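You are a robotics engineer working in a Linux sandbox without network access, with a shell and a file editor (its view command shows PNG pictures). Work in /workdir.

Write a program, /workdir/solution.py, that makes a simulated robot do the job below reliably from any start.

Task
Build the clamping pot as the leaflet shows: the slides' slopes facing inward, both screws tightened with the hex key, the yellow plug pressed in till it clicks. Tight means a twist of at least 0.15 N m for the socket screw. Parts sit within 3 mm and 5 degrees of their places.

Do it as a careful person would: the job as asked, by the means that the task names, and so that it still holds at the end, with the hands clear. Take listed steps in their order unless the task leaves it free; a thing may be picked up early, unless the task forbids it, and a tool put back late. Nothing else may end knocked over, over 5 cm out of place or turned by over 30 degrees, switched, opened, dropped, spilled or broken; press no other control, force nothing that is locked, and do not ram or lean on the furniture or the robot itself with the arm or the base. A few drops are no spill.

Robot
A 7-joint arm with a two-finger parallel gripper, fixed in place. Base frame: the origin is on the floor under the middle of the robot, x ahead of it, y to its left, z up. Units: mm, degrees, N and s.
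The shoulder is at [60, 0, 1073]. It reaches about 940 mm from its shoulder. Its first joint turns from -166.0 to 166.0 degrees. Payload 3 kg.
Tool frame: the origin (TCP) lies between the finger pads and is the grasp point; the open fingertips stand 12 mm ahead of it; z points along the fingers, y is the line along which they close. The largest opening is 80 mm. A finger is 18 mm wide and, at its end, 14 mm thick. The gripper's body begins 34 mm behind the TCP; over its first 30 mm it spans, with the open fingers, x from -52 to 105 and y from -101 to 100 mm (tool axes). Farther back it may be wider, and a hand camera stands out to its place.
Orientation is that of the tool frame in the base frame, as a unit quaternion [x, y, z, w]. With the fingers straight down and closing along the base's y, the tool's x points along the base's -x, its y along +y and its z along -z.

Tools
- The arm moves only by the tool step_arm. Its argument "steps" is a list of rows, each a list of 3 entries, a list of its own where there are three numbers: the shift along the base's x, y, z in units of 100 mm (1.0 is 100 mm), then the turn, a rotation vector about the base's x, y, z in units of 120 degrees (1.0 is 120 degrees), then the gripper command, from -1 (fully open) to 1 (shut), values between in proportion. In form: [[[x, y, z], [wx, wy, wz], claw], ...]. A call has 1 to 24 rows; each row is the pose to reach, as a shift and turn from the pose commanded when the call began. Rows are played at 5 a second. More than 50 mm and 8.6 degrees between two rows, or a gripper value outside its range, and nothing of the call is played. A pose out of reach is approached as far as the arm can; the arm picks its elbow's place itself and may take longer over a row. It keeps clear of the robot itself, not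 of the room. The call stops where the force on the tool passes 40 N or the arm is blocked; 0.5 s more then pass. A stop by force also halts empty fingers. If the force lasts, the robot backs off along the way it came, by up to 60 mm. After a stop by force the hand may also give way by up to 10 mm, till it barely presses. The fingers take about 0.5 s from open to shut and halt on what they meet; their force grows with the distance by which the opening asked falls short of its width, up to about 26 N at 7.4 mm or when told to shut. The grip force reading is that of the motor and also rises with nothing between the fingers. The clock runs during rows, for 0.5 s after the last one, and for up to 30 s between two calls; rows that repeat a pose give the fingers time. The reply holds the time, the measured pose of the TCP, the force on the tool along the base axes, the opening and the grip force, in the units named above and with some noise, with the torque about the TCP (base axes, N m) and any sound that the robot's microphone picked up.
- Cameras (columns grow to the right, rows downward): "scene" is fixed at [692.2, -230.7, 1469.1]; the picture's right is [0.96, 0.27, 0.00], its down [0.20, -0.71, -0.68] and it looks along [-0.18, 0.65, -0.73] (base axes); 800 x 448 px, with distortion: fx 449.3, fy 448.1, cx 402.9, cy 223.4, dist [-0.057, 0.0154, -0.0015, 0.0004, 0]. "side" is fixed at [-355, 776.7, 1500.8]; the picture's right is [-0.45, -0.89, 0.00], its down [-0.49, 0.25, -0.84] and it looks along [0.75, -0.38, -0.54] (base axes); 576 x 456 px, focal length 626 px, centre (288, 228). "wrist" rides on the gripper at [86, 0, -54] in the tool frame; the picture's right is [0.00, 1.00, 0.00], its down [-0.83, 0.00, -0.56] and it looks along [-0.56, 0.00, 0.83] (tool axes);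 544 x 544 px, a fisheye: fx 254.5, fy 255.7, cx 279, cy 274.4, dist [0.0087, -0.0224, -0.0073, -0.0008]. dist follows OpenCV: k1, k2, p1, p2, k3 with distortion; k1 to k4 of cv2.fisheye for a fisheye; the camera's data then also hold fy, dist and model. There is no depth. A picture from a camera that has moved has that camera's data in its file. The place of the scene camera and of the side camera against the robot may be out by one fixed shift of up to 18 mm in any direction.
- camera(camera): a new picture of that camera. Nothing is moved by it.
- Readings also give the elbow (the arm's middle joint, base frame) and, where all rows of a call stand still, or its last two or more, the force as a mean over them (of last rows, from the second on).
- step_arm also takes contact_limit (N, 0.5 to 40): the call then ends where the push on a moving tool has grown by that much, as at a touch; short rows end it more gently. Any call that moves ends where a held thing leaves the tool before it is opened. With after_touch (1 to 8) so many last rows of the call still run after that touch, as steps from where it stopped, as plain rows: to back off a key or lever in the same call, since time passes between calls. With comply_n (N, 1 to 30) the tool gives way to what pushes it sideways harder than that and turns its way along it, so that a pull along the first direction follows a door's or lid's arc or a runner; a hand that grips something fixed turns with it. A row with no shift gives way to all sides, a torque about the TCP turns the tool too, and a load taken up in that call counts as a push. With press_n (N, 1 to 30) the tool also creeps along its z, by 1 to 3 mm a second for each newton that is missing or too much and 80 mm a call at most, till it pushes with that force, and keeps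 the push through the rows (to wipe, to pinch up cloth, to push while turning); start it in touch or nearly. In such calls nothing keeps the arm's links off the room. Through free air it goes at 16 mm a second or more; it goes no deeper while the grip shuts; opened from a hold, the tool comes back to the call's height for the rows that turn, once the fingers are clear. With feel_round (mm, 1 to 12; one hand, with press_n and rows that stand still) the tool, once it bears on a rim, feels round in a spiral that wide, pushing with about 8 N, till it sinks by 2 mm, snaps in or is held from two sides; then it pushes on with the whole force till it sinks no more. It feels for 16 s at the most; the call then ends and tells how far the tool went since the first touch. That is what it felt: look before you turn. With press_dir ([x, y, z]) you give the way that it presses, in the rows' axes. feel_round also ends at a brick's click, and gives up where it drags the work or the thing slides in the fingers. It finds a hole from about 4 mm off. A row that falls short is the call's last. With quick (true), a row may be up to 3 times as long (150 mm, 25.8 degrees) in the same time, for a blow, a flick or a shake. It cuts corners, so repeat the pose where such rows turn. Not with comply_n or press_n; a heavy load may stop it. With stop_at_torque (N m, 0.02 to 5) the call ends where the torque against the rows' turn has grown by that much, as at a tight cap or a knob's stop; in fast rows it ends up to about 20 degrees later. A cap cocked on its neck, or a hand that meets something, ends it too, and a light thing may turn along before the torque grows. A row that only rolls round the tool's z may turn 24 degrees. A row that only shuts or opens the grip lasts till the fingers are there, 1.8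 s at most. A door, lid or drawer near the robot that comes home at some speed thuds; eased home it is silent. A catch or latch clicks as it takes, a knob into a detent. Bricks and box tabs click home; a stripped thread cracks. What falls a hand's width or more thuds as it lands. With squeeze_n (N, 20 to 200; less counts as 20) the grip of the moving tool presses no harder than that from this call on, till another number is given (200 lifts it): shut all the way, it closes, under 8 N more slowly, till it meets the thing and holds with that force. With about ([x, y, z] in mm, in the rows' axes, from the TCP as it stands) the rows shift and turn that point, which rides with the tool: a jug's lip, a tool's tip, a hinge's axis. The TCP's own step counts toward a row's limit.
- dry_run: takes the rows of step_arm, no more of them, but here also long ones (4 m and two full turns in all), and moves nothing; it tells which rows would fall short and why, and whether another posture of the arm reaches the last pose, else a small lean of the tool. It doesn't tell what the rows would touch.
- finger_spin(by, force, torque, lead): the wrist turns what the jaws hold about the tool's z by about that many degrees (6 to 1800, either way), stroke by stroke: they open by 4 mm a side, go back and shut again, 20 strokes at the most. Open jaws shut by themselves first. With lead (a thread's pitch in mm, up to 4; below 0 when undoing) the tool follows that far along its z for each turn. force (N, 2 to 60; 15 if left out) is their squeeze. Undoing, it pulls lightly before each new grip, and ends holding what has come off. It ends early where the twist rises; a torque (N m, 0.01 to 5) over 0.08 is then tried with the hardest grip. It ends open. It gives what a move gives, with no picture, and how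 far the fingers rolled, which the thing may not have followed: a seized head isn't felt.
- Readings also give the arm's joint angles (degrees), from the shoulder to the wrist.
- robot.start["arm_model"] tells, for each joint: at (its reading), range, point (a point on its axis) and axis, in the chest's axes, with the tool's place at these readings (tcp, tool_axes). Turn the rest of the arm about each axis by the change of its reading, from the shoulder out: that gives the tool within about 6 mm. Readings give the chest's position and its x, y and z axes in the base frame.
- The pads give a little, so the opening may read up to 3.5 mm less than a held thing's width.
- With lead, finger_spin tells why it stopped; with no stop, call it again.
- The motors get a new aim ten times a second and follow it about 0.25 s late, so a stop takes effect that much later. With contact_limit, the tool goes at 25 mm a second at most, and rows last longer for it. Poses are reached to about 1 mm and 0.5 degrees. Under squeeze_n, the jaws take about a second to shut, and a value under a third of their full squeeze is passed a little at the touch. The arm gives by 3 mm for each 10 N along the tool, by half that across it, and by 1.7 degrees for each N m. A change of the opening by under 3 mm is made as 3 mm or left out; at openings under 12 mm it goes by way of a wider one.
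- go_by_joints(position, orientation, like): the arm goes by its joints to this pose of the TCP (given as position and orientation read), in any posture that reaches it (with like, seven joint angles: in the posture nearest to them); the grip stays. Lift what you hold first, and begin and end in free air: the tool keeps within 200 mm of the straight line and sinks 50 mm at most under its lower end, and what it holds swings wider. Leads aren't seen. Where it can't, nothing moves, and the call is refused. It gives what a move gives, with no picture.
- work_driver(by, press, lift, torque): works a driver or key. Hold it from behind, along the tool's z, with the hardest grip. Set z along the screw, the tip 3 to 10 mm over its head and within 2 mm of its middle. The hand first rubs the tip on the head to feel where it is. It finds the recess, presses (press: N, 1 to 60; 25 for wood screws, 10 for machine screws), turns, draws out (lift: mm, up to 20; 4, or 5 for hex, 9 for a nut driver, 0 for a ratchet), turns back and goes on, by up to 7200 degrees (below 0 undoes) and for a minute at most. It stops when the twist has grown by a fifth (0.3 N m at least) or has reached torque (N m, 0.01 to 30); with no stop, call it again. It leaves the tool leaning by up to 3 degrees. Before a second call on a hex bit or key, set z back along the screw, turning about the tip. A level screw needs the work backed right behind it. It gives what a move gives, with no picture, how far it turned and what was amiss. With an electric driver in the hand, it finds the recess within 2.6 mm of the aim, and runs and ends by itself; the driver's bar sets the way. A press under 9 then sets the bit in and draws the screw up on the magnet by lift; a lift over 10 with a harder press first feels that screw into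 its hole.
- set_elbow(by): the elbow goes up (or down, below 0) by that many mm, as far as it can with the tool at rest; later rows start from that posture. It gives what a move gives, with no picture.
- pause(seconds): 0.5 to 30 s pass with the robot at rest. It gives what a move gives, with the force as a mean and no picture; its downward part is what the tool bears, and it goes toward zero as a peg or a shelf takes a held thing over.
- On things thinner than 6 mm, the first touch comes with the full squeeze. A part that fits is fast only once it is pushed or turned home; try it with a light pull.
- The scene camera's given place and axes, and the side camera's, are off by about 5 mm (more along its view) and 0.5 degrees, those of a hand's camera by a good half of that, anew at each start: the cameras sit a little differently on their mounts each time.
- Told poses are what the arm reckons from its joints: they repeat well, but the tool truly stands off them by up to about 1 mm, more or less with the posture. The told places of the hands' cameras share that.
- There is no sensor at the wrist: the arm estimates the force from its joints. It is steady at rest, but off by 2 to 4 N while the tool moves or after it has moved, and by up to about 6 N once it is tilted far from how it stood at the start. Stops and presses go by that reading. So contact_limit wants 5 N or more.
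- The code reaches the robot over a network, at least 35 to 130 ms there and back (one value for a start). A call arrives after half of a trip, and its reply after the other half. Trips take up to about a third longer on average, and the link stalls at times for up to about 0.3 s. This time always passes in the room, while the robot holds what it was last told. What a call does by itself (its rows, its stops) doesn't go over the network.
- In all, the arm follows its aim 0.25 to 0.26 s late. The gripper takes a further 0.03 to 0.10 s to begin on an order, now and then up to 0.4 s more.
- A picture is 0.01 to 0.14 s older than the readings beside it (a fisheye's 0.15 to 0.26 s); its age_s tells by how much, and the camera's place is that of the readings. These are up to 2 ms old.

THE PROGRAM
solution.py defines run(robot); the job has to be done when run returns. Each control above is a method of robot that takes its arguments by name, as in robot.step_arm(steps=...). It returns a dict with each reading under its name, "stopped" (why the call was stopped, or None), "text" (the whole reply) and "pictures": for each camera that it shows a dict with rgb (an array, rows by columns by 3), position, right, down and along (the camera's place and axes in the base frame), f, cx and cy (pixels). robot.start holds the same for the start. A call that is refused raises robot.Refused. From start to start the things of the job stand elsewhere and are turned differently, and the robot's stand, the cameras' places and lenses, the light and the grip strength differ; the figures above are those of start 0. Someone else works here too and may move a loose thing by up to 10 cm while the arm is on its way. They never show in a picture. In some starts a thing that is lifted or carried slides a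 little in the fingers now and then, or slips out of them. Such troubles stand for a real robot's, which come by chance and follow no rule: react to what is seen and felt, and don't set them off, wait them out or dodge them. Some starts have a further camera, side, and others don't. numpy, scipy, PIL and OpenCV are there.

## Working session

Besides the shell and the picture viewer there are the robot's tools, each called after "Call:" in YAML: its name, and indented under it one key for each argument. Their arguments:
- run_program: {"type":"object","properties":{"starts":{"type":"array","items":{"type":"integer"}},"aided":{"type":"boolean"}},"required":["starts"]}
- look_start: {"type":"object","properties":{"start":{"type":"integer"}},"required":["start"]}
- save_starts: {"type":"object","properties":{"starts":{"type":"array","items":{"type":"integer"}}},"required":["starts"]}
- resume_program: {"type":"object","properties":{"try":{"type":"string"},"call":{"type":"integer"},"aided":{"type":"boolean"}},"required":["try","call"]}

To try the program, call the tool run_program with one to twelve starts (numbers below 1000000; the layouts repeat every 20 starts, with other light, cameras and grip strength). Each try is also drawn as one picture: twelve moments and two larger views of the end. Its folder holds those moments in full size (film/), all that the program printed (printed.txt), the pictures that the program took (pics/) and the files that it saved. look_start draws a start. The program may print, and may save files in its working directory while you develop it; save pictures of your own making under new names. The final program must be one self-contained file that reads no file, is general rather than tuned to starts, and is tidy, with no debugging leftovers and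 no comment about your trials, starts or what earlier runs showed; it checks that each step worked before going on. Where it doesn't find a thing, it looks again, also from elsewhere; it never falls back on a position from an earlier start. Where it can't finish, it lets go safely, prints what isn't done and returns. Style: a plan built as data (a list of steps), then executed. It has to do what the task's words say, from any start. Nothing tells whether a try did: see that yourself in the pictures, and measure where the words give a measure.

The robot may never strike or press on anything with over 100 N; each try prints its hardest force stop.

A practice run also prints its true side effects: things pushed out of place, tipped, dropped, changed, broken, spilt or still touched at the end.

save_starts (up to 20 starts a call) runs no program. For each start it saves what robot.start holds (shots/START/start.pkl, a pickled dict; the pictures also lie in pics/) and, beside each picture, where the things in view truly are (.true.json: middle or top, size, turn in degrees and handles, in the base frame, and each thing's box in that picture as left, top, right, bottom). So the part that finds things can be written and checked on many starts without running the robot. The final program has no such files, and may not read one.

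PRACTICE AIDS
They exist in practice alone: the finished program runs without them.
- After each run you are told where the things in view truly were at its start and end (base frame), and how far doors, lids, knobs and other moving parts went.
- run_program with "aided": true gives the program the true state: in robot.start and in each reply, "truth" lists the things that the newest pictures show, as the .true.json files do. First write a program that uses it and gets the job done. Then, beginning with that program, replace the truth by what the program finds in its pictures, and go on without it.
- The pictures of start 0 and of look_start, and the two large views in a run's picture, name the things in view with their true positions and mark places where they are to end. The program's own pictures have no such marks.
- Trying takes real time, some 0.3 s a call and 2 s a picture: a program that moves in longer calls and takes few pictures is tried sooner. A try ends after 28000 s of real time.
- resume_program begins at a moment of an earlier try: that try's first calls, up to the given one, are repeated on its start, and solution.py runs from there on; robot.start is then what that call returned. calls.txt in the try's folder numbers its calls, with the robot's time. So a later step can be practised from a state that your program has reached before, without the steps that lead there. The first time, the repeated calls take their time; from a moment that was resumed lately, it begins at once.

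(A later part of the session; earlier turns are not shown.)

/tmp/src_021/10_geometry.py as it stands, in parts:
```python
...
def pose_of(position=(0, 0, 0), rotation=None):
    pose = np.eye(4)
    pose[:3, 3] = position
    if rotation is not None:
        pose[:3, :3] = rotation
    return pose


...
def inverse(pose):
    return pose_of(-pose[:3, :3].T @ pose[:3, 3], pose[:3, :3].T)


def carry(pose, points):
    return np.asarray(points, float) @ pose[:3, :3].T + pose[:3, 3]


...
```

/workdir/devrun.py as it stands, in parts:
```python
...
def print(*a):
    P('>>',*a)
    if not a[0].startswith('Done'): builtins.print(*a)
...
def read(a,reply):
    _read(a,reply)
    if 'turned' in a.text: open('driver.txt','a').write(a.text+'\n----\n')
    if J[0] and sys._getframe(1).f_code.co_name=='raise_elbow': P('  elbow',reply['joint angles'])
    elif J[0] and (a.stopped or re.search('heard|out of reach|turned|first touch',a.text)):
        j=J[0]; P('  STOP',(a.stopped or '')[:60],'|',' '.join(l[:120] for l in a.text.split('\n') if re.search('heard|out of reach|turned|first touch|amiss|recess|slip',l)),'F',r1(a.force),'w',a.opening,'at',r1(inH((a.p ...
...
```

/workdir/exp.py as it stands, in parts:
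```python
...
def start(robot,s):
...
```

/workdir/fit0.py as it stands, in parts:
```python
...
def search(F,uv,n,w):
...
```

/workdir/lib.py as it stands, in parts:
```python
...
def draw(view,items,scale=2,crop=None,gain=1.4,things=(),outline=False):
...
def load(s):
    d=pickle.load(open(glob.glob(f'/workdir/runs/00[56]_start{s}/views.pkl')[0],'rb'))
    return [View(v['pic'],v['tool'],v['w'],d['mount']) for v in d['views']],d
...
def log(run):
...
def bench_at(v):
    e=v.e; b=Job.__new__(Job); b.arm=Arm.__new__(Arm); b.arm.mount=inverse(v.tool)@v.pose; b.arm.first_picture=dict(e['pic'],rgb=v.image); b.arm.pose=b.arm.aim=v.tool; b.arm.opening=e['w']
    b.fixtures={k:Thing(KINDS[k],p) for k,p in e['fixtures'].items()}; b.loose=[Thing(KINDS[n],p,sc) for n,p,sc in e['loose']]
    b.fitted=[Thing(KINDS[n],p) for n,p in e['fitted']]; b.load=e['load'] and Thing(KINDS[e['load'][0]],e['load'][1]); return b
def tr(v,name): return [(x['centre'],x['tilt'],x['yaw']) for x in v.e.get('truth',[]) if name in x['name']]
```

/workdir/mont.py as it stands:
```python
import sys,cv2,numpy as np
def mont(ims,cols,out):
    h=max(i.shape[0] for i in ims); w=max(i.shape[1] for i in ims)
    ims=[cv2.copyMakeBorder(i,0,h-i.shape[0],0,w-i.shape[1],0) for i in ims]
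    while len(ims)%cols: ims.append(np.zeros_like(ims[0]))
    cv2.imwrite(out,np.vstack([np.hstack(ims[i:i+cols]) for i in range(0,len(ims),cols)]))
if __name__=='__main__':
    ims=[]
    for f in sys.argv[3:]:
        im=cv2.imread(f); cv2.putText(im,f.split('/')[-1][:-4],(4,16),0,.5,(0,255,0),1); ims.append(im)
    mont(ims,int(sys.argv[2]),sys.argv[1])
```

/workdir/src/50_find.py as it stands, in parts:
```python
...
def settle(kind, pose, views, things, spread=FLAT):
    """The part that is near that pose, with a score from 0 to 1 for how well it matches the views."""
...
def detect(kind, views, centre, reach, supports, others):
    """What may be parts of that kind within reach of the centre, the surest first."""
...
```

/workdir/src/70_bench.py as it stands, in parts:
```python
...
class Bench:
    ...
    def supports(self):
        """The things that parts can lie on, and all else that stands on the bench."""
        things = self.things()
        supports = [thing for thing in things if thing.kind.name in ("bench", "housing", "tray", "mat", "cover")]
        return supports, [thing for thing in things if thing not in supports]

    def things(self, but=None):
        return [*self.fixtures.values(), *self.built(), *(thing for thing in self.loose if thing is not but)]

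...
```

```bash
cd /workdir; grep -h -B3 "not in its seat" runs/02[0-4]_*/dev.txt | cut -c1-200; python3 - <<'E'
import re,glob,numpy as np,collections
D=collections.defaultdict(list)
for f in glob.glob('runs/02[0-4]_*/dev.txt'):
    for l in open(f):
        m=re.search(r"fit_part (\w+) ([\d.]+) (\[.*?\]) (\[.*?\]) \('true', (\[.*?\]), (\d+)",l)
        if m: D[m[1]].append((float(m[2]),eval(m[3]),eval(m[4]),eval(m[5]),int(m[6])))
for k,v in D.items():
    s=np.array([x[0] for x in v]); o=np.array([x[1] for x in v]); a=np.array([x[2] for x in v]); t=np.array([x[3] for x in v])
    q=lambda x:np.percentile(x,[50,90,98,100]).round(1)
    print(k,len(v),'score',np.percentile(s,[0,2,10,50]).round(2),'seen xy',q(np.hypot(*o[:,:2].T)),'z',q(abs(o[:,2])),'ang',q(np.hypot(*a[:,:2].T)),'true xy',q(np.hypot(*t[:,:2].T)),'z',q(abs(t[:,2])))
E
```

```text
[314 c171 #58]    see_pot 0.76 [-0.3, 0.1, 0.8, -0.2, -0.1, -0.1]
[319 c175 #58] let go at [-0.1, 25.8, 1.9] F [-0.1, 1.2, 0.1] w 15.0
[336 c184 #61]    fit_part slide 0.74 [0.4, 0.4, -0.4] [2.0, -11.0, -2.0] ('true', [-1.7, 0.6, 1.7], 0)
[336 c184 #61] >> Mishap: the slide is not in its seat.
--
[315 c164 #54]    see 0.84 [-0.1, 0.5, 0.1, -0.0, 0.0, -0.2]
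[321 c168 #54] let go at [-0.4, 27.2, 1.5] F [-0.4, 0.7, 1.0] w 15.2
[336 c177 #57]    fit_part slide 0.72 [0.3, 1.6, -0.5] [3.0, -9.0, -1.0] ('true', [-0.7, 1.0, 0.8], 0)
[336 c177 #57] >> Mishap: the slide is not in its seat.
--
[545 c300 #93]    see 0.78 [-0.5, -0.2, 0.2, 0.0, 0.0, 0.1]
[552 c304 #93] let go at [-0.2, -47.0, 3.2] F [0.1, -0.6, 0.3] w 14.7
[564 c313 #96]    fit_part spring 0.84 [-0.4, 3.0, -0.4] [-0.0, -0.0, 0.0] ('true', [-0.1, 1.4, -0.2], 90)
[564 c313 #96] >> Mishap: the spring is not in its seat.
bush 34 score [0.39 0.43 0.49 0.59] seen xy [0.4 0.7 1.  1.1] z [1.5 1.7 1.9 2. ] ang [2.  3.1 3.6 3.6] true xy [0.5 1.2 1.4 1.4] z [0.6 0.9 1.3 1.7]
slide 137 score [0.48 0.63 0.68 0.76] seen xy [0.7 1.2 1.6 1.8] z [0.5 1.  1.2 1.3] ang [ 2.   4.3  7.  11.2] true xy [0.6 1.4 1.7 2.3] z [0.6 0.9 1.7 1.7]
spring 132 score [0.57 0.6  0.67 0.76] seen xy [1.3 1.9 2.1 3. ] z [0.3 0.7 0.9 1.3] ang [2.2 4.  4.7 5.4] true xy [1.  1.6 2.1 2.5] z [0.7 1.6 1.9 2.1]
pin 64 score [0.42 0.56 0.6  0.7 ] seen xy [0.4 0.7 0.8 0.8] z [0.3 0.7 0.8 1. ] ang [1.4 2.2 3.8 4.1] true xy [0.5 1.2 1.7 1.9] z [0.4 1.  1.4 1.6]
cover 32 score [0.7  0.7  0.72 0.77] seen xy [0.5 0.9 1.1 1.2] z [0.3 0.6 0.8 0.9] ang [0. 0. 0. 0.] true xy [0.6 1.2 1.9 2.6] z [0.4 0.7 1.  1.4]
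screw 62 score [0.45 0.48 0.53 0.64] seen xy [0.5 0.9 1.2 1.3] z [0.8 1.3 1.4 1.4] ang [2.2 3.6 4.1 5. ] true xy [0.6 1.2 1.4 1.4] z [0.7 1.  1.6 1.7]
plug 29 score [0.67 0.68 0.72 0.78] seen xy [0.6 0.9 0.9 0.9] z [1.3 1.7 1.8 2. ] ang [1.  2.  2.1 2.2] true xy [0.5 1.2 1.2 1.3] z [0.3 0.9 1.  1.2]
```

```bash
cd /workdir; sed -n 478,495p runs/024_start110/calls.txt | cut -c1-200; python3 - <<'E'
import pickle,glob
d=pickle.load(open(sorted(glob.glob('shots/*/start.pkl'))[0],'rb'))
for j in d['arm_model']['joints'] if isinstance(d['arm_model'],dict) and 'joints' in d['arm_model'] else [d['arm_model']]: print(j)
for f in sorted(glob.glob('shots/*/start.pkl'))[:20]:
    d=pickle.load(open(f,'rb')); print(d['position'],d['joint angles'])
E
```

```text
478 891.1 s step_arm
479 896.5 s step_arm
480 897.3 s step_arm
481 897.4 s camera
482 898.5 s step_arm
483 901.7 s step_arm
484 902.9 s step_arm
485 904.2 s step_arm
486 905.7 s step_arm
487 908.3 s step_arm
488 908.3 s camera
489 909.3 s step_arm
490 909.4 s camera
491 910.4 s step_arm
492 910.4 s camera
493 911.5 s step_arm
494 911.5 s camera
495 912.5 s step_arm
{'at': [69.78, -18.36, 0.97, 137.91, 0.35, 60.46, 70.54], 'range': [[-164.0, 164.0], [-99.0, 99.0], [-164.0, 164.0], [6.0, 174.0], [-164.0, 164.0], [-33.0, 179.0], [-209.0, 119.0]], 'point': [[60.0, 0.0, 0.0], [60.0, 0.0, 0.0], [25.6, -93.4, 299.9], [51.3, -19.5, 325.9], [175.8, 334.0, 208.3], [175.8, 334.0, 208.3], [205.1, 417.0, 101.3]], 'axis': [[0.0, 0.0, 1.0], [-0.9384, 0.3457, 0.0], [-0.1089, -0.2956, 0.9491], [-0.9438, 0.3305, -0.0054], [0.29, 0.8202, -0.4931], [-0.9428, 0.3333, 0.0], [0.0, 0.0, -1.0]], 'slides': [False, False, False, False, False, False, False], 'tcp': [205.1, 417.0, 1.3], 'tool_axes': [[-1.0, 0.0002, 0.0], [0.0002, 1.0, 0.0], [0.0, 0.0,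 -1.0]]}
[205.2, 416.8, 1074.4] [69.8, -18.4, 1.0, 137.9, 0.4, 60.5, 70.5]
[512.0, -94.8, 993.7] [18.0, -9.9, -29.7, 140.8, -6.6, 48.1, -6.9]
[470.3, 257.0, 1009.7] [32.0, -6.4, 0.1, 135.7, 0.0, 50.7, 32.1]
[367.5, 140.1, 1039.6] [24.3, -36.4, 0.2, 157.8, 0.1, 58.5, 24.4]
[483.6, -91.6, 1065.5] [-11.0, -19.3, -1.2, 140.1, -0.4, 59.1, -11.8]
[443.8, 301.0, 1088.4] [37.8, -10.9, 0.3, 128.3, 0.1, 62.7, 38.1]
[447.1, -63.9, 1079.0] [-8.5, -27.8, -0.8, 145.4, -0.4, 62.3, -9.1]
[43.6, 374.8, 1039.4] [67.7, -31.1, 24.0, 151.7, 14.4, 57.9, 80.9]
[495.9, 20.7, 1093.5] [2.3, -20.2, 0.4, 136.7, 0.1, 63.6, 2.6]
[542.4, -5.7, 1029.8] [0.4, -8.3, -1.0, 134.6, -0.2, 53.7, -0.5]
[203.4, 427.1, 1013.5] [70.5, -12.4, 0.9, 141.6, 0.3, 50.8, 71.3]
[529.4, 59.5, 1039.7] [6.5, -10.6, 0.7, 135.5, 0.2, 55.1, 7.2]
[419.9, 286.4, 1064.9] [37.0, -14.6, 1.4, 135.7, 0.4, 58.8, 38.3]
[432.3, 329.5, 1012.8] [41.2, -4.5, 0.3, 133.1, 0.0, 51.5, 41.5]
[375.4, 415.3, 1070.5] [52.3, -4.3, 0.5, 123.7, 0.0, 60.6, 52.8]
[357.1, 431.1, 1024.7] [55.2, -1.1, 0.2, 127.1, 0.0, 54.0, 55.4]
[517.0, 36.5, 1016.8] [4.4, -11.3, 0.2, 139.9, 0.0, 51.5, 4.6]
[53.9, 426.0, 1038.7] [65.8, -20.6, 24.2, 143.7, 10.1, 55.6, 82.9]
[271.3, 365.4, 1041.4] [59.5, -19.7, 0.4, 144.3, 0.2, 55.4, 59.8]
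[431.5, 222.6, 1049.1] [29.3, -18.3, 1.6, 141.8, 0.7, 56.4, 30.6]
```

```bash
cd /workdir; n=$(grep -n "Mishap" runs/024_start88/dev.txt | head -1 | cut -d: -f1); sed -n "$((n-8)),$((n+85))p" runs/024_start88/dev.txt | grep -v "Done: f" | cut -c1-170
```

```text
[581 c306 #98] confirm spring [379.2, 588.6, 759.9] 0 0.63 [-0.5, 0.1, 0.3] lean 90 [-0.7, 0.2, -0.2]
[581 c307 #98] move 0/0 -> 0/0 w 16 28.0 cost 1.5  ways 1
[588 c310 #99]    close_on spring 0.69 [-0.4, -0.5, -0.0] [-0.0, 0.0, 0.0] False
[595 c312 #99] took w 14.9 14.9 [-0.1, 0.0, 0.0]
[599 c315 #99]   held spring true-believed(tool) [-0.4, 0.2, -1.1] tilt 90 90 w 14.9
[599 c315 #100]    see 0.86 [-0.3, 0.2, -0.8, 0.1, -0.0, -0.2]
[606 c319 #100] let go at [1.1, 46.9, 3.1] F [-1.8, 0.3, 1.1] w 14.9
[621 c328 #103]    fit_part spring 0.93 [1.1, -1.7, 0.4] [0.0, 0.0, 0.0] ('true', [0.9, 0.4, 1.2], 90)
[621 c328 #103] >> Mishap: no spring could be taken.
[677 c361 #119] survey 6 cov0:61 key0:55 plu0:78 spr0:53 scr2:68 scr0:64 pin0:68 pin0:61
[697 c367 #122] confirm spring [411.5, 627.0, 759.9] 0 0.56 [-0.3, -0.2, 0.2] lean 90 [-0.3, -0.7, -0.1]
[697 c368 #122] move 0/-0 -> -0/-0 w 16 28.0 cost 1.5  ways 1
[703 c371 #123]    close_on spring 0.63 [-0.2, -0.2, -0.0] [-0.0, 0.0, 0.0] False
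[709 c373 #123] took w 14.9 14.9 [0.4, 0.0, 0.4]
[717 c377 #123]   held spring true-believed(tool) [0.3, -0.1, -1.1] tilt 90 90 w 14.9
[717 c377 #124]    see 0.81 [-0.2, -0.1, -0.3, -0.0, 0.0, 0.0]
[724 c381 #124] let go at [-0.9, -46.2, 3.5] F [3.0, -1.0, 1.4] w 14.9
[738 c390 #127]    fit_part spring 0.66 [-0.6, 1.1, -0.0] [-1.0, -0.0, 0.0] ('true', [-0.9, 1.3, -0.4], 90)
[738 c390 #127] >> Done: put the springs behind the slides.
[746 c395 #129]   elbow [54.3, 32.5, -19.5, 121.4, -3.9, 17.9, 53.8]
[749 c397 #130] confirm pin [563.6, 332.1, 761.8] 0 0.77 [0.1, 0.1, 0.3] lean 0 [-0.7, -0.2, -1.1]
[749 c398 #130] move 0/0 -> 0/-0 w 8 20.0 cost 0.9  ways 1
[760 c402 #131]    close_on pin 0.79 [0.4, -0.1, 0.0] [0.0, -0.0, -0.0] False
[766 c404 #131] took w 6.9 6.9 [0.8, 0.0, 0.4]
[771 c407 #131]   held pin true-believed(tool) [-0.2, 1.1, 0.3] tilt 0 180 w 6.9
[771 c407 #132]    see 0.90 [0.3, 0.4, -0.4, 0.0, -0.0, -0.0]
[775 c409 #132]   STOP stopped in row 9: the force on the tool changed by as much a |  F [1.9, -1.2, 0.3] w 6.9 at [33.1, 31.9, 28.6]
[781 c410 #132]   STOP stopped in row 4: it sank and bears again, or is held from t | the tool went since the first touch: [-0.3, -1.6, -0.6] F [3.4, 0.6, 0.6] w 6.9 at [
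[781 c410 #132] let go at [31.6, 32.1, 18.2] F [3.4, 0.6, 0.6] w 6.9
[794 c419 #135]    fit_part pin 0.66 [0.7, 0.2, 0.8] [2.0, -1.0, -0.0] ('true', [0.5, 0.8, -0.8], 0)
[809 c427 #139]    examine: other pose 0.34>0.25 [-0.6, 0.3, 9.1] lean 6
[809 c427 #139] confirm pin [646.8, 212.2, 757.2] 0 0.34 [-7.9, 6.3, 9.1] lean 6 [5.1, -6.5, -11.4]
[809 c428 #139] move -5/3 -> -10/-0 w 8 20.0 cost 1.0  ways 1
[815 c431 #140]    close_on pin 0.32 [0.0, 0.0, 0.0] [-0.0, -0.0, 0.0] False
[824 c435 #140] >> Mishap: the fingers did not close on the pin.
[910 c476 #159] confirm pin [593.2, 302.9, 761.6] 0 0.39 [1.8, -0.1, -0.0] lean 0 [33.1, -85.9, -17.6]
[923 c482 #162] confirm pin [521.0, 544.1, 799.5] 0 0.19 [-35.6, -8.7, -0.2] lean 0 [34.6, 30.6, -12.3]
[933 c488 #165] confirm pin [558.5, 584.7, 788.2] 0 0.20 [-35.5, -37.4, 11.2] lean 0 [-2.9, 18.7, -12.4]
[943 c494 #168]    examine: other pose 0.29>0.19 [0.0, -0.3, 11.5] lean 11
[943 c494 #168] confirm pin [498.7, 527.4, 799.3] 0 0.29 [22.9, -9.1, 11.8] lean 11 [-1.7, 47.7, -24.1]
[943 c494 #168] survey 6 cov0:63 key0:69 plu0:75 scr2:63 scr0:60 pin0:39
[954 c499 #170] confirm pin [594.9, 302.9, 761.6] 0 0.46 [0.5, 0.4, -0.0] lean 0 [32.5, -86.3, -17.6]
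[954 c500 #170] move 0/-0 -> 0/-0 w 8 20.0 cost 0.9  ways 1
[965 c504 #171]    close_on pin 0.03 [-0.0, -0.2, -0.0] [-0.0, 0.0, 0.0] False
[965 c504 #171] >> Mishap: the camera lost sight of the pin.
[1061 c550 #192]    examine: other pose 0.79>0.68 [-1.0, 0.5, 1.7] lean 6
[1061 c550 #192] confirm screw [623.2, 334.1, 762.7] 2 0.79 [-0.9, 1.8, 2.1] lean 6 [-0.3, -0.8, -1.8]
[1075 c557 #195] confirm screw [566.2, 275.4, 745.5] 0 0.49 [-0.9, 0.1, 0.1] lean 84 [-0.3, -0.5, -0.5]
[1089 c563 #198] confirm pin [227.9, 440.7, 754.2] 0 0.28 [-25.7, -22.4, -0.2] lean 1 [317.8, 147.7, 33.0]
[1098 c569 #201] confirm pin [356.9, 388.9, 754.9] 0 0.16 [-30.6, -11.2, 0.1] lean 0 [193.7, 188.3, 32.0]
[1100 c570 #201]   elbow [86.4, 24.0, -29.9, 137.5, -8.4, 22.9, 103.7]
[1110 c576 #204]    examine: other pose 0.26>0.17 [0.3, -0.3, 12.2] lean 2
[1110 c576 #204] confirm pin [214.3, 379.0, 743.3] 0 0.26 [-32.5, 5.6, 23.0] lean 2 [338.2, 181.4, 20.7]
[1119 c582 #207] confirm pin [231.6, 393.3, 743.2] 0 0.29 [3.6, -2.8, 11.2] lean 0 [284.8, 175.5, 32.6]
[1119 c582 #207] survey 6 cov0:68 key0:62 plu0:68 scr2:79 scr0:49 pin0:29
[1127 c588 #210] confirm pin [235.2, 390.5, 754.4] 0 0.32 [6.3, -3.2, 0.1] lean 0 [278.5, 178.7, 32.5]
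[1127 c589 #210] move -0/-0 -> 0/-0 w 8 20.0 cost 0.7  ways 1
[1135 c592 #211]    close_on pin 0.11 [-0.3, -0.4, -0.0] [-0.0, 0.0, 0.0] False
[1135 c592 #211] >> Mishap: the camera lost sight of the pin.
[1229 c645 #236] survey 6 cov0:61 key0:70 plu0:68 scr0:53 scr2:48 pin0:49
[1254 c651 #239] confirm pin [139.0, 567.1, 752.9] 0 0.34 [-26.9, 37.4, -0.3] lean 0 [407.9, -38.5, 34.4]
[1254 c652 #239] move -20/0 -> -20/-0 w 8 20.0 cost 1.7  ways 1
[1264 c655 #240]    close_on pin 0.00 [0.0, 0.0, 0.0] [0.0, 0.0, 0.0] False
[1264 c655 #240] >> Mishap: the camera lost sight of the pin.
[1365 c713 #267] survey 6 cov0:62 key0:65 plu0:74 scr2:57 scr0:46 pin1:57
[1400 c721 #270] confirm pin [912.4, 156.0, 747.9] 1 0.00 [0.0, 0.0, 0.0] lean 90 [-284.4, 61.0, -3.9]
[1400 c721 #270] >> Mishap: no pin could be taken.
[1500 c780 #299] confirm pin [923.7, 396.0, 757.5] 0 0.00 [0.0, 0.0, 0.0] lean 0 [-295.7, -179.0, -13.5]
[1532 c786 #301]   elbow [62.6, 24.2, -33.8, 138.9, -4.6, 22.4, 101.1]
[1534 c788 #302] confirm pin [500.9, 198.2, 756.7] 0 0.28 [-23.2, 27.2, -0.1] lean 1 [150.4, -8.4, -12.5]
[1547 c794 #305] confirm pin [770.6, 359.0, 768.3] 0 0.26 [-24.0, -3.9, 11.1] lean 0 [-118.7, -138.1, -35.4]
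[1561 c799 #307]    examine: other pose 0.73>0.47 [0.4, -0.4, -2.3] lean 97
[1561 c799 #307] confirm pin [646.9, 234.4, 768.3] 1 0.73 [-18.6, -16.0, -24.6] lean 97 [-0.2, -1.4, 0.3]
[1561 c799 #307] survey 6 cov0:69 key0:55 plu0:57 scr0:61 scr2:56 pin1:73
[1572 c805 #310] confirm pin [628.2, 218.4, 743.7] 1 0.66 [0.4, -0.3, -0.1] lean 97 [-0.7, -1.1, 0.4]
[1572 c806 #310] move -6/-0 -> -5/-0 w 30 43.8 cost 4.2 stage ways 1
[1594 c809 #311]    close_on pin 0.86 [0.1, -0.7, 0.0] [0.0, 0.0, 1.0] False
[1601 c811 #311] took w 29.0 29.0 [0.9, 0.0, -0.2]
[1610 c815 #311] let go at [-133.6, 31.8, -39.3] F [0.6, -0.8, 0.2] w 29.0
[1624 c824 #314] confirm pin [462.8, 404.7, 744.0] 1 0.77 [0.2, -0.5, 0.1] lean 90 [-1.0, -0.2, -0.1]
[1624 c825 #314] move 50/-0 -> -40/-0 w 8 20.0 cost 11.8  ways 1
[1637 c829 #315]    close_on pin 0.54 [-0.3, 0.5, -0.4] [-0.0, -0.0, 0.0] False
```

```bash
cd /workdir; n=$(grep -n "Mishap" runs/024_start107/dev.txt | head -1 | cut -d: -f1); sed -n "$((n-8)),$((n+50))p" runs/024_start107/dev.txt | grep -v "Done: f" | cut -c1-170
```

```text
[126 c62 #27] let go at [-0.2, -0.0, 18.7] F [1.9, -0.7, 3.2] w 29.5
[139 c71 #30]    fit_part bush 0.62 [-0.1, -0.3, 1.1] [-2.0, 0.0, -1.0] ('true', [0.2, -0.6, -0.1], 0)
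[139 c71 #30] >> Done: put the bush into the bore.
[147 c77 #33] confirm slide [276.8, 654.2, 760.3] 0 0.69 [-0.2, -0.3, 0.2] lean 1 [-0.5, 0.2, -0.5]
[147 c78 #33] move -0/-1 -> 0/-0 w 16 28.0 cost 1.3  ways 1
[156 c81 #34]    close_on slide 0.60 [1.0, -0.3, 0.0] [0.0, 0.0, 1.0] False
[162 c83 #34] took w 15.1 15.1 [0.9, 0.0, 0.5]
[165 c85 #34]   STOP stopped in row 4: the held thing left the tool; the commande |  F [3.0, -1.0, 0.8] w 0.0 at [-38.8, -199.9, 47.7]
[165 c85 #34] >> Mishap: stopped in row 4: the held thing left the tool; the commanded pose is now the measured one.
[256 c125 #52]   elbow [79.2, 43.6, -12.4, 99.2, -6.1, 28.0, 53.9]
[262 c129 #54] confirm slide [333.2, 646.9, 760.4] 0 0.61 [-8.0, 34.6, -0.2] lean 0 [-1.1, -0.5, -0.1]
[262 c129 #54] survey 6 cov0:75 key0:68 plu0:81 spr0:73 spr0:68 spr0:68 spr0:66 scr2:74 scr0:70 pin0:59 pin0:52 sli2:81 sli0:76 sli3:69
[271 c135 #57] confirm slide [325.3, 681.0, 760.2] 0 0.72 [-0.1, 0.2, 0.5] lean 1 [-1.1, -0.2, -0.6]
[271 c136 #57] move -0/-0 -> 0/-0 w 16 28.0 cost 1.1  ways 1
[276 c139 #58]    close_on slide 0.62 [0.5, -0.1, 0.0] [-0.0, 0.0, 0.0] False
[282 c141 #58] took w 15.1 15.1 [-0.3, 0.0, -0.1]
[287 c144 #58]   held slide true-believed(tool) [0.4, 1.0, 0.2] tilt 1 0 w 15.1
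[287 c144 #59]    see 0.70 [-0.0, 0.1, 0.3, 0.0, -0.0, 0.1]
[292 c148 #59] let go at [25.9, 0.2, 1.7] F [0.3, -0.6, 0.1] w 15.1
[305 c157 #62]    fit_part slide 0.65 [-0.3, -0.9, 0.5] [-2.0, -1.0, -0.0] ('true', [-0.1, -0.9, -0.1], 0)
[314 c163 #65] confirm slide [222.6, 622.2, 747.3] 2 0.79 [0.1, 0.6, 0.4] lean 91 [-0.7, -0.8, 0.4]
[314 c164 #65] move -31/-0 -> 30/0 w 22 34.0 cost 4.1 stage ways 1
[321 c167 #66]    close_on slide 0.73 [1.0, -0.0, -0.5] [1.0, 0.0, 1.0] False
[327 c169 #66] took w 21.2 21.2 [0.1, 0.0, -0.2]
[338 c174 #66] let go at [140.6, -34.9, -32.4] F [-0.2, -0.2, 2.9] w 21.2
[354 c183 #69] confirm slide [401.1, 405.4, 748.1] 0 0.66 [-7.0, 0.5, -0.1] lean 1 [-0.1, 0.1, 0.1]
[354 c184 #69] move -0/1 -> 0/0 w 16 28.0 cost 1.2  ways 1
[362 c187 #70]    close_on slide 0.66 [0.7, 0.4, 0.0] [-0.0, -0.0, 0.0] False
[368 c189 #70] took w 15.1 15.1 [0.2, 0.0, -0.0]
[372 c191 #70]   STOP stopped in row 12: the held thing left the tool; the command |  F [0.6, 0.2, 1.5] w 0.0 at [1.3, 31.2, 43.9]
[372 c191 #70] >> Mishap: stopped in row 12: the held thing left the tool; the commanded pose is now the measured one.
[473 c235 #90]    examine: other pose 0.40>0.25 [-2.0, 1.1, -0.1] lean 14
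[473 c235 #90] confirm slide [331.8, 647.6, 763.3] 0 0.40 [-0.1, -0.2, -0.4] lean 14 [0.3, -0.4, -0.8]
[473 c235 #90] survey 6 cov0:73 key0:65 plu0:85 spr0:73 spr0:73 spr0:72 spr0:70 scr2:76 scr0:72 pin0:61 pin0:50 sli3:74 sli1:66 sli0:40
[483 c241 #93] confirm slide [521.5, 479.6, 795.3] 1 0.63 [-0.5, -0.6, -0.6] lean 91 [-0.9, 0.9, 0.3]
[483 c242 #93] move 31/0 -> -30/-0 w 16 28.0 cost 2.8 stage ways 1
[490 c244 #93]   elbow [69.3, 39.5, -22.9, 100.5, -0.9, 43.7, 95.3]
[493 c246 #94]    close_on slide 0.46 [0.1, 0.2, 0.0] [0.0, -0.0, -0.0] False
[499 c248 #94] took w 15.5 15.5 [-0.0, 0.0, -0.3]
[510 c253 #94] let go at [140.4, -34.2, -30.2] F [1.8, -0.6, 2.9] w 15.1
[523 c261 #96]   elbow [69.7, 26.9, -17.2, 130.0, -16.7, 26.3, 109.3]
[526 c263 #97] confirm slide [401.1, 405.4, 748.1] 0 0.59 [-0.3, -5.4, -0.8] lean 1 [0.2, 0.1, 0.7]
[526 c264 #97] move -1/0 -> 0/-0 w 16 28.0 cost 1.0  ways 1
[533 c267 #98]    close_on slide 0.87 [-0.7, -0.7, 0.0] [0.0, -0.0, 1.0] False
[539 c269 #98] took w 15.1 15.1 [0.4, 0.0, 0.3]
[543 c272 #98]   held slide true-believed(tool) [0.9, 0.8, -0.9] tilt 1 0 w 15.1
[543 c272 #99]    see 0.75 [0.0, 0.3, -0.0, -0.0, 0.0, -0.0]
[549 c276 #99] let go at [-27.0, -0.3, 0.5] F [-0.4, 0.3, 1.6] w 15.1
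[563 c285 #102]    fit_part slide 0.76 [-1.1, -0.1, -0.5] [1.0, 3.0, -0.0] ('true', [-0.5, -0.7, -0.1], 0)
[571 c291 #105] confirm slide [331.7, 647.4, 762.8] 0 0.49 [0.5, -0.2, -0.1] lean 15 [-0.3, -0.2, -0.7]
[571 c292 #105] move -5/-0 -> -5/0 w 22 34.0 cost 1.1 stage ways 1
[583 c295 #106]    close_on slide 0.62 [0.8, 0.4, -0.0] [-0.0, 0.0, 0.0] False
[596 c299 #106] >> Mishap: the fingers did not close on the slide.
[609 c307 #109] confirm slide [281.3, 744.9, 747.1] 3 0.73 [-0.0, -0.2, 0.6] lean 90 [-0.3, -0.7, 0.3]
```

```bash
cd /workdir; n=$(grep -n "Mishap" runs/024_start107/dev.txt | head -1 | cut -d: -f1); sed -n "$((n+50)),$((n+100))p" runs/024_start107/dev.txt | grep -v "Done: f" | cut -c1-170; echo; n=$(grep -n "Mishap" runs/024_start88/dev.txt | head -1 | cut -d: -f1); sed -n "$((n+86)),$((n+112))p" runs/024_start88/dev.txt | grep -v "Done: f" | cut -c1-170
```

```text
[609 c307 #109] confirm slide [281.3, 744.9, 747.1] 3 0.73 [-0.0, -0.2, 0.6] lean 90 [-0.3, -0.7, 0.3]
[609 c308 #109] move -0/1 -> -0/0 w 22 34.0 cost 1.3 stage ways 1
[625 c312 #110]    close_on slide 0.83 [0.0, 0.2, 0.0] [0.0, 0.0, -0.0] False
[631 c314 #110] took w 21.2 21.2 [0.4, 0.0, 0.5]
[635 c316 #110]   STOP stopped in row 7: the held thing left the tool; the commande |  F [-0.8, -0.5, 0.6] w 0.0 at [-55.9, -179.4, 39.1]
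[635 c316 #110] >> Mishap: stopped in row 7: the held thing left the tool; the commanded pose is now the measured one.
[738 c361 #130] confirm slide [334.0, 649.5, 760.3] 3 0.67 [-25.6, 36.9, 0.2] lean 90 [-0.4, -0.4, -0.6]
[738 c361 #130] survey 6 cov0:70 key0:64 plu0:88 spr0:69 spr0:68 spr0:67 spr0:65 scr0:79 scr2:71 pin0:51 pin0:48 sli3:73
[748 c367 #133] confirm slide [308.9, 686.2, 760.2] 3 0.72 [-0.3, 0.3, 0.2] lean 92 [-0.6, -0.5, -0.4]
[748 c368 #133] move 32/0 -> -30/0 w 22 34.0 cost 3.5 stage ways 1
[756 c371 #134]    close_on slide 0.61 [0.7, -0.1, 0.5] [-0.0, -0.0, 0.0] False
[762 c373 #134] took w 21.2 21.2 [-0.3, 0.0, -0.3]
[771 c377 #134] let go at [140.6, -34.1, -32.2] F [0.7, -0.6, 1.9] w 21.2
[784 c386 #137] confirm slide [401.1, 405.4, 748.1] 0 0.67 [0.0, -3.6, -0.7] lean 0 [-1.1, -0.7, 0.6]
[784 c387 #137] move 0/-0 -> 0/0 w 16 28.0 cost 1.3  ways 1
[790 c390 #138]    close_on slide 0.62 [1.2, -0.1, 0.1] [-0.0, 0.0, -0.0] False
[796 c392 #138] took w 15.1 15.1 [0.5, 0.0, -0.4]
[804 c396 #138]   held slide true-believed(tool) [-1.0, 0.1, -0.4] tilt 0 0 w 15.1
[804 c396 #139]    see 0.75 [-0.2, -0.1, 0.2, 0.1, 0.1, 0.1]
[809 c400 #139] let go at [0.4, 26.4, 2.0] F [4.1, 0.0, 1.2] w 15.1
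[821 c409 #142]    fit_part slide 0.69 [0.8, -0.2, 0.5] [1.0, 0.0, 0.0] ('true', [0.4, -0.9, -0.2], 0)
[821 c409 #142] >> Mishap: no slide could be taken.
[925 c451 #161]   elbow [84.3, 48.3, -17.6, 88.9, -2.8, 45.7, 96.9]
[930 c455 #163]    examine: other pose 0.52>0.25 [-1.5, 1.3, -0.5] lean 16
[930 c455 #163] confirm slide [332.7, 648.7, 760.4] 0 0.52 [0.5, 0.8, 2.0] lean 16 [-0.3, -0.6, -0.4]
[930 c455 #163] survey 6 cov0:68 key0:62 plu0:80 spr0:74 spr0:69 spr0:67 spr0:65 scr2:77 scr0:70 pin0:59 pin0:50 sli0:52
[939 c461 #166] confirm slide [333.3, 649.6, 762.4] 0 0.53 [-0.1, -0.3, 0.0] lean 16 [-0.2, -0.3, -0.4]
[939 c462 #166] move -4/-0 -> -5/0 w 22 34.0 cost 1.2 stage ways 1
[952 c466 #167]    close_on slide 0.61 [0.4, 0.4, -0.0] [0.0, 0.0, 0.0] False
[966 c470 #167] >> Mishap: the fingers did not close on the slide.
[979 c478 #170] confirm slide [333.2, 649.3, 762.4] 0 0.63 [1.3, 2.5, -0.2] lean 15 [-0.4, -0.8, -0.2]
[979 c479 #170] move -5/-0 -> -5/0 w 22 34.0 cost 1.4 stage ways 1
[992 c483 #171]    close_on slide 0.68 [0.1, 0.6, 0.0] [-0.0, 0.0, -1.0] False
[1006 c487 #171] >> Mishap: the fingers did not close on the slide.
[1020 c495 #174] confirm slide [334.4, 651.8, 762.2] 0 0.59 [1.0, 1.0, -0.2] lean 15 [-1.4, -0.8, 0.1]
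[1020 c496 #174] move -5/-0 -> -5/0 w 22 34.0 cost 1.5 stage ways 1
[1033 c500 #175]    close_on slide 0.64 [-0.8, 0.5, 0.1] [-0.0, 0.0, -1.0] False
[1046 c504 #175] >> Mishap: the fingers did not close on the slide.
[1060 c512 #178] confirm slide [335.4, 652.8, 761.9] 0 0.62 [-0.1, 1.4, -0.1] lean 14 [-1.3, -0.2, 0.2]
[1060 c513 #178] move 4/-1 -> 5/0 w 22 34.0 cost 1.6 stage ways 1
[1072 c517 #179]    close_on slide 0.55 [-0.1, 0.3, 0.0] [-0.0, 0.0, 0.0] False
[1086 c521 #179] >> Mishap: the fingers did not close on the slide.
[1100 c529 #182] confirm slide [335.3, 654.2, 761.8] 0 0.60 [0.3, 2.4, 0.1] lean 13 [-0.6, -0.6, 0.1]

[1644 c831 #315] took w 7.1 7.1 [0.0, 0.0, -0.7]
[1648 c833 #315]   elbow [102.1, 55.2, -35.1, 127.6, 67.6, -22.2, -169.5]
[1654 c836 #315]   held pin true-believed(tool) [0.3, 1.1, -0.3] tilt 1 0 w 7.1
[1654 c836 #316]    see 0.67 [0.1, 0.5, -0.3, -0.0, -0.0, -0.1]
[1658 c838 #316]   STOP stopped in row 8: the force on the tool changed by as much a |  F [0.4, -1.6, 0.0] w 7.1 at [-31.6, -32.4, -2.5]
[1662 c839 #316]   STOP stopped in row 4: it sank and bears again, or is held from t | the tool went since the first touch: [-0.1, -0.3, -10.3] F [0.6, 0.2, 0.1] w 7.1 at
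[1662 c839 #316] let go at [-31.8, -32.3, -13.1] F [0.6, 0.2, 0.1] w 7.1
[1676 c848 #319]    fit_part pin 0.77 [-0.6, 0.3, 0.4] [-2.0, 1.0, 1.0] ('true', [-0.5, 0.8, -1.4], 0)
[1676 c848 #319] >> Done: put the pins into the green holes.
[1686 c854 #322] confirm cover [728.1, 423.3, 781.1] 0 0.77 [-0.0, -0.4, -0.4] lean 0 [-1.1, 0.1, -0.6]
[1686 c855 #322] move -10/-0 -> -10/0 w 54 66.0 cost 0.9  ways 1
[1695 c858 #323]    close_on cover 0.82 [0.0, 0.1, -0.3] [-0.0, -0.0, 0.0] False
[1701 c860 #323] took w 52.1 52.1 [-0.1, 0.0, 0.3]
[1708 c863 #323]   held cover true-believed(tool) [-0.3, 0.3, 0.1] tilt 0 0 w 52.1
[1708 c863 #324]    see 0.92 [0.4, -0.1, -0.1, 0.0, 0.0, -0.0]
[1713 c865 #324]   STOP stopped in row 14: the force on the tool changed by as much  |  F [-0.4, -0.1, -3.2] w 52.1 at [0.1, -0.4, 0.3]
[1713 c865 #324] let go at [0.1, -0.4, 0.3] F [-0.4, -0.1, -3.2] w 52.1
[1727 c874 #327]    fit_part cover 0.80 [0.3, -0.5, 0.8] [0.0, -0.0, 0.0] ('true', [-0.4, 0.1, -0.4], 0)
[1727 c874 #327] >> Done: put the cover on the pins.
[1741 c881 #330] confirm screw [565.0, 275.8, 746.4] 0 0.54 [0.7, -0.4, -0.8] lean 84 [-0.7, -0.3, -0.5]
[1741 c882 #330] move -1/1 -> 0/0 w 33 47.7 cost 3.0 stage ways 1
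[1780 c886 #331]    close_on screw 0.78 [0.8, -0.0, 0.0] [-0.0, 0.0, -2.0] False
[1786 c888 #331] took w 33.0 33.0 [0.0, 0.0, 0.3]
[1794 c892 #331] let go at [-135.8, 3.0, -37.0] F [0.3, 0.5, 0.8] w 32.8
[1806 c901 #334] confirm screw [515.0, 383.0, 745.7] 0 0.88 [0.7, 1.0, -0.3] lean 83 [-0.8, -0.1, -0.4]
[1806 c902 #334] move 33/0 -> -50/-0 w 13 25.0 cost 5.4  ways 1
[1813 c905 #335]    close_on screw 0.73 [-0.0, -0.2, 0.0] [0.0, 0.0, -0.0] False
```

```bash
cd /workdir; for s in 92 98 94 118; do echo == $s; grep -B4 -A6 "could be taken" runs/024_start$s/dev.txt | grep -v "Done: f\|fit_part\|let go\|  see \|held " | cut -c1-170; done
```

```text
== 92
[1075 c572 #180] >> Mishap: no screw could be taken.
[1130 c604 #195]   elbow [70.3, 32.0, -13.1, 110.9, 10.9, 38.2, 85.0]
[1160 c615 #200]    examine: other pose 0.44>0.34 [-1.2, -2.9, -0.2] lean 79
[1160 c615 #200] confirm screw [486.1, 333.4, 756.8] 0 0.44 [28.4, 57.2, 63.9] lean 79 [9.5, 46.3, -20.7]
[1160 c615 #200] survey 6 key0:63 plu0:87 scr0:44
[1169 c621 #203] confirm screw [514.5, 390.7, 820.7] 0 0.03 [-0.0, -0.7, -0.3] lean 80 [9.5, 47.0, -20.3]
[1169 c621 #203] >> Mishap: no screw could be taken.
[1245 c666 #225] survey 6 key0:55 plu0:78 scr0:65
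[1271 c674 #228] confirm screw [498.8, 308.4, 744.0] 0 0.59 [-0.2, 0.7, 0.1] lean 83 [0.4, -1.1, 0.8]
[1271 c675 #228] move -6/-0 -> -5/0 w 33 49.4 cost 4.5 stage ways 1
[1304 c678 #229]    close_on screw 0.63 [0.2, -0.1, -0.0] [-0.0, -0.0, -0.0] False
== 98
[950 c495 #156] confirm screw [507.3, 436.9, 756.6] 0 0.46 [49.4, 44.5, 59.4] lean 110 [-7.7, 49.6, -16.0]
[950 c495 #156] survey 6 key0:68 plu0:81 scr0:46
[960 c501 #159] confirm screw [556.7, 481.4, 816.0] 0 0.05 [2.3, 0.5, -0.1] lean 110 [-9.9, 49.1, -15.9]
[960 c501 #159] >> Mishap: no screw could be taken.
[1067 c553 #183] confirm screw [541.7, 417.8, 757.1] 0 0.23 [-3.9, -2.1, 1.0] lean 81 [113.2, -16.7, -13.1]
[1090 c561 #186] confirm screw [576.6, 553.5, 757.1] 0 0.29 [21.9, -9.9, 0.4] lean 82 [-49.5, -12.5, 42.5]
[1102 c567 #189] confirm screw [650.6, 399.0, 745.3] 0 0.38 [-0.0, 0.3, -0.4] lean 83 [0.4, -0.2, 0.1]
[1102 c567 #189] survey 6 key0:69 plu0:81 scr0:29
[1109 c571 #191] confirm screw [598.5, 543.5, 757.5] 0 0.13 [3.3, 0.5, 0.2] lean 82 [-52.8, -13.0, 42.3]
[1109 c571 #191] >> Mishap: no screw could be taken.
[1224 c630 #219] confirm screw [589.9, 549.0, 757.6] 0 0.27 [-1.1, 1.3, 0.0] lean 83 [-39.9, -19.3, 42.4]
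[1235 c636 #222] confirm screw [650.5, 399.0, 745.4] 0 0.40 [0.3, 0.2, -0.3] lean 83 [0.2, -0.2, -0.0]
[1235 c636 #222] survey 6 key0:71 plu0:70 scr0:40
[1246 c642 #225] confirm screw [650.8, 399.2, 745.0] 0 0.31 [-0.2, -0.1, -0.0] lean 82 [0.5, -0.2, 0.0]
== 94
[173 c82 #38]    examine: other pose 0.34>0.24 [-0.5, -0.7, 9.3] lean 21
[173 c82 #38] confirm pin [697.9, 145.0, 779.5] 0 0.34 [-19.8, -2.9, 9.3] lean 21 [-20.1, -40.1, -27.8]
[173 c82 #38] survey 6 sli3:78 sli3:71 sli0:70 sli0:58 spr0:58 spr0:51 spr0:51 spr0:50 cov0:73 pin1:47 pin0:34
[173 c82 #38] >> Mishap: no bush could be taken.
[252 c130 #61] survey 6 cov0:69 key0:50 plu0:78 bus0:58 sli0:73 sli0:70 sli3:67 sli3:64 spr0:67 spr0:67 spr0:63 spr0:61 scr2:63 scr2:55 pin0:68 pin0:66
[281 c136 #64] confirm bush [707.0, 177.3, 779.6] 0 0.55 [-0.3, 0.2, 0.5] lean 2 [0.3, 0.5, -1.1]
[281 c137 #64] move 0/-2 -> 0/-0 w 30 42.0 cost 0.7  ways 1
[289 c140 #65]    close_on bush 0.38 [1.3, 0.2, -0.0] [-0.0, 0.0, 0.0] False
--
[424 c220 #88] confirm slide [373.6, 540.5, 747.4] 3 0.09 [0.9, -0.1, -0.0] lean 90 [37.5, 24.6, 0.7]
[424 c220 #88] >> Mishap: no slide could be taken.
[502 c258 #106] survey 6 cov0:71 key0:56 plu0:74 sli3:70 sli3:69 spr0:63 spr0:62 spr0:59 spr0:56 scr2:73 scr2:69 pin0:59 pin0:58
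[536 c267 #110] confirm slide [351.7, 625.3, 746.9] 3 0.82 [0.3, 0.0, -0.1] lean 90 [0.0, 0.7, 1.2]
[536 c268 #110] move -10/-0 -> 5/0 w 22 34.0 cost 0.8 stage ways 1
[545 c271 #111]    close_on slide 0.82 [-0.8, -0.1, 0.1] [0.0, 0.0, 1.0] False
== 118
[83 c42 #20] survey 6 cov0:72 key0:61 plu0:79 bus0:63 sli0:78 sli0:76 sli0:74 sli0:71 spr0:73 spr0:69 spr0:68 spr0:65 scr0:80 scr0:59 pin0:75 pin0:67
[108 c48 #23] confirm bush [631.9, 320.0, 779.2] 0 0.00 [-1.4, -0.6, -0.0] lean 1 [-57.4, -59.4, -0.2]
[108 c48 #23] >> Mishap: no bush could be taken.
[195 c95 #45] survey 6 cov0:80 key0:69 plu0:82 bus0:68 sli0:78 sli0:76 sli0:75 sli0:69 spr0:75 spr0:74 spr0:70 spr0:68 scr0:77 scr0:50 pin0:71 pin0:56
[220 c101 #48] confirm bush [573.2, 259.9, 779.7] 0 0.64 [-0.2, -0.0, 0.1] lean 1 [0.0, 0.1, -0.8]
[220 c102 #48] move -0/-0 -> 0/0 w 30 42.0 cost 0.6  ways 1
[226 c105 #49]    close_on bush 0.59 [-0.1, -0.1, -0.0] [-0.0, 0.0, 0.0] False
```

```bash
cd /workdir; grep -n "" runs/024_start107/dev.txt | sed -n '/\[1100 c529/,+24p' | cut -c1-170; cat > t1.py <<'E'
exec(open('lib.py').read())
V=log('024_start107')
ims=[]
for i in (163,164,165,166,180,181):
    v=V[i]; ims.append(cv2.resize(draw(v,[],scale=4,crop=((333,649,762),55),gain=1.6),(330,330)))
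cv2.imwrite('pics/a.png',np.vstack([np.hstack(ims[:3]),np.hstack(ims[3:])]))
print(tr(V[165],'slide'))
E
python3 t1.py
```

```text
117:[1100 c529 #182] confirm slide [335.3, 654.2, 761.8] 0 0.60 [0.3, 2.4, 0.1] lean 13 [-0.6, -0.6, 0.1]
118:[1100 c530 #182] move 3/-0 -> -10/0 w 22 34.0 cost 1.7 stage ways 1
119:[1113 c534 #183]    close_on slide 0.50 [0.0, 0.5, 0.0] [-0.0, 0.0, 0.0] False
120:[1119 c536 #183] took w 20.9 20.9 [-0.5, 0.0, 1.2]
121:[1127 c540 #183] let go at [140.9, -34.2, -34.6] F [-0.8, -0.6, 1.7] w 20.9
122:[1140 c549 #186] confirm slide [401.1, 405.4, 748.1] 0 0.67 [1.1, -5.0, -0.8] lean 0 [-1.2, -0.4, 0.8]
123:[1140 c550 #186] move -0/-0 -> 0/0 w 16 28.0 cost 1.3  ways 1
124:[1151 c554 #187]    close_on slide 0.87 [-0.9, 0.4, 0.0] [0.0, -0.0, 1.0] False
125:[1157 c556 #187] took w 15.1 15.1 [-0.4, 0.0, 1.0]
126:[1161 c559 #187]   held slide true-believed(tool) [0.1, 0.5, -0.9] tilt 1 0 w 15.1
127:[1161 c559 #188]    see 0.81 [0.0, -0.0, 0.0, 0.1, -0.0, 0.0]
128:[1167 c563 #188] let go at [-0.1, -26.3, 1.4] F [0.1, -1.6, 0.6] w 15.1
129:[1183 c573 #191]    fit_part slide 0.70 [-0.1, 0.7, 0.1] [0.0, -1.0, -1.0] ('true', [-0.1, -0.3, 0.0], 0)
130:[1183 c573 #191] >> Done: put the slides into the channels, slopes inward.
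131:[1192 c579 #194] confirm spring [415.4, 705.8, 760.2] 0 0.47 [4.8, 6.0, -0.1] lean 90 [-1.2, -0.8, 0.9]
132:[1192 c580 #194] move -10/0 -> 5/-0 w 20.5 32.5 cost 1.0 stage ways 1
133:[1202 c583 #195]    close_on spring 0.49 [-0.2, -0.3, 0.0] [0.0, -0.0, 0.0] False
134:[1208 c585 #195] took w 20.2 20.2 [0.4, 0.0, 0.5]
135:[1217 c589 #195] let go at [141.2, -34.9, -35.2] F [-0.7, -1.1, 3.6] w 20.2
136:[1229 c597 #197]   elbow [73.1, 27.6, -20.6, 130.4, -13.2, 25.4, 106.6]
137:[1232 c599 #198] confirm spring [401.1, 405.4, 747.9] 0 0.65 [0.5, 0.0, -0.3] lean 90 [-1.6, -0.4, 0.4]
138:[1232 c600 #198] move 0/0 -> 0/-0 w 16 28.0 cost 1.4  ways 1
139:[1237 c603 #199]    close_on spring 0.56 [0.8, -0.1, 0.0] [0.0, 0.0, 0.0] False
140:[1243 c605 #199] took w 14.8 14.8 [0.0, 0.0, 0.6]
141:[1248 c608 #199]   held spring true-believed(tool) [0.3, 0.4, -1.3] tilt 90 90 w 14.8
[([490.0, 551.0, 785.0], 0, 70.0), ([472.0, 502.0, 785.0], 0, -110.0), ([333.0, 649.0, 762.0], 18, -122.0), ([505.0, 517.0, 785.0], 0, -20.0)]
```

View /workdir/pics/a.png

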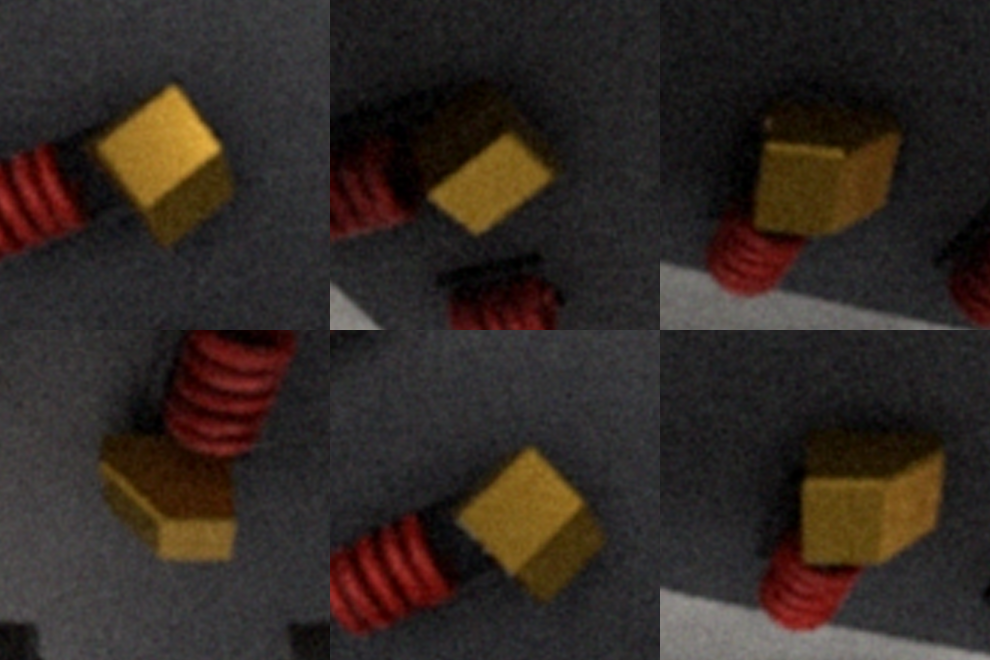

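```bash
cd /workdir; cat > t1.py <<'E'
exec(open('lib.py').read())
V=log('024_start88')
print(tr(V[137],'pin'),[ (n,p[:3,3].round(1),round(s,2)) for n,p,s in V[134].e['loose'] if n=='pin'])
ims=[]
for i in range(135,140):
    v=V[i]; print(i,v.tag,v.eye.round())
    ims.append(cv2.resize(draw(v,[],scale=4,crop=((644,212,755),70),gain=1.3),(330,330)))
ims.append(ims[0]*0)
cv2.imwrite('pics/a.png',np.vstack([np.hstack(ims[:3]),np.hstack(ims[3:])]))
b=bench_at(V[138]); vs=V[135:139]
k=KINDS['pin']
for p in ((644,212,740),(646.8,212.2,742.2),(645,212,740)):
    r=settle(k,pose_of(p),vs,b.things()); print(r.middle,r.score)
print(b.fixtures['tray'].pose[:3,3],carry(inverse(b.fixtures['tray'].pose),(644,212,755)))
for r in detect(k,vs,np.array([646.8,212.2,757.2]),40,*b.supports()): print(r.middle,r.score,r.rest)
E
python3 t1.py
```

```text
[([520.0, 566.0, 787.0], 0, -14.0), ([644.0, 212.0, 755.0], 0, -166.0)] [('pin', array([646.9, 212.3, 742.2]), np.float64(0.61))]
135 look_from/look_at/look_closely/confirm/choose/bring [635. 240. 879.]
136 look_from/look_at/look_closely/confirm/choose/bring [633. 247. 909.]
137 look_from/look_at/look_closely/confirm/choose/bring [536. 172. 859.]
138 look_from/look_at/look_closely/confirm/choose/bring [597. 106. 860.]
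139 close_on/take/bring/fit_part/<lambda>/run [614. 129. 866.]
[644.16 211.74 755.24] 0.5020507136494086
[646.85 212.62 757.22] 0.14710423972394246
[644.19 211.66 755.18] 0.4976490362280857
[680.11 374.46 764.57] [  88.61 -140.87   -9.69]
[644.17 211.6  757.06] 0.44121806169107375 0
[646.36 240.62 757.2 ] 0.15184858820451638 0
[656.63 241.8  768.59] 0.14594929869886666 1
[645.64 239.   779.71] 0.14404526926747696 0
[643.04 224.66 757.22] 0.13301019565974526 0
```

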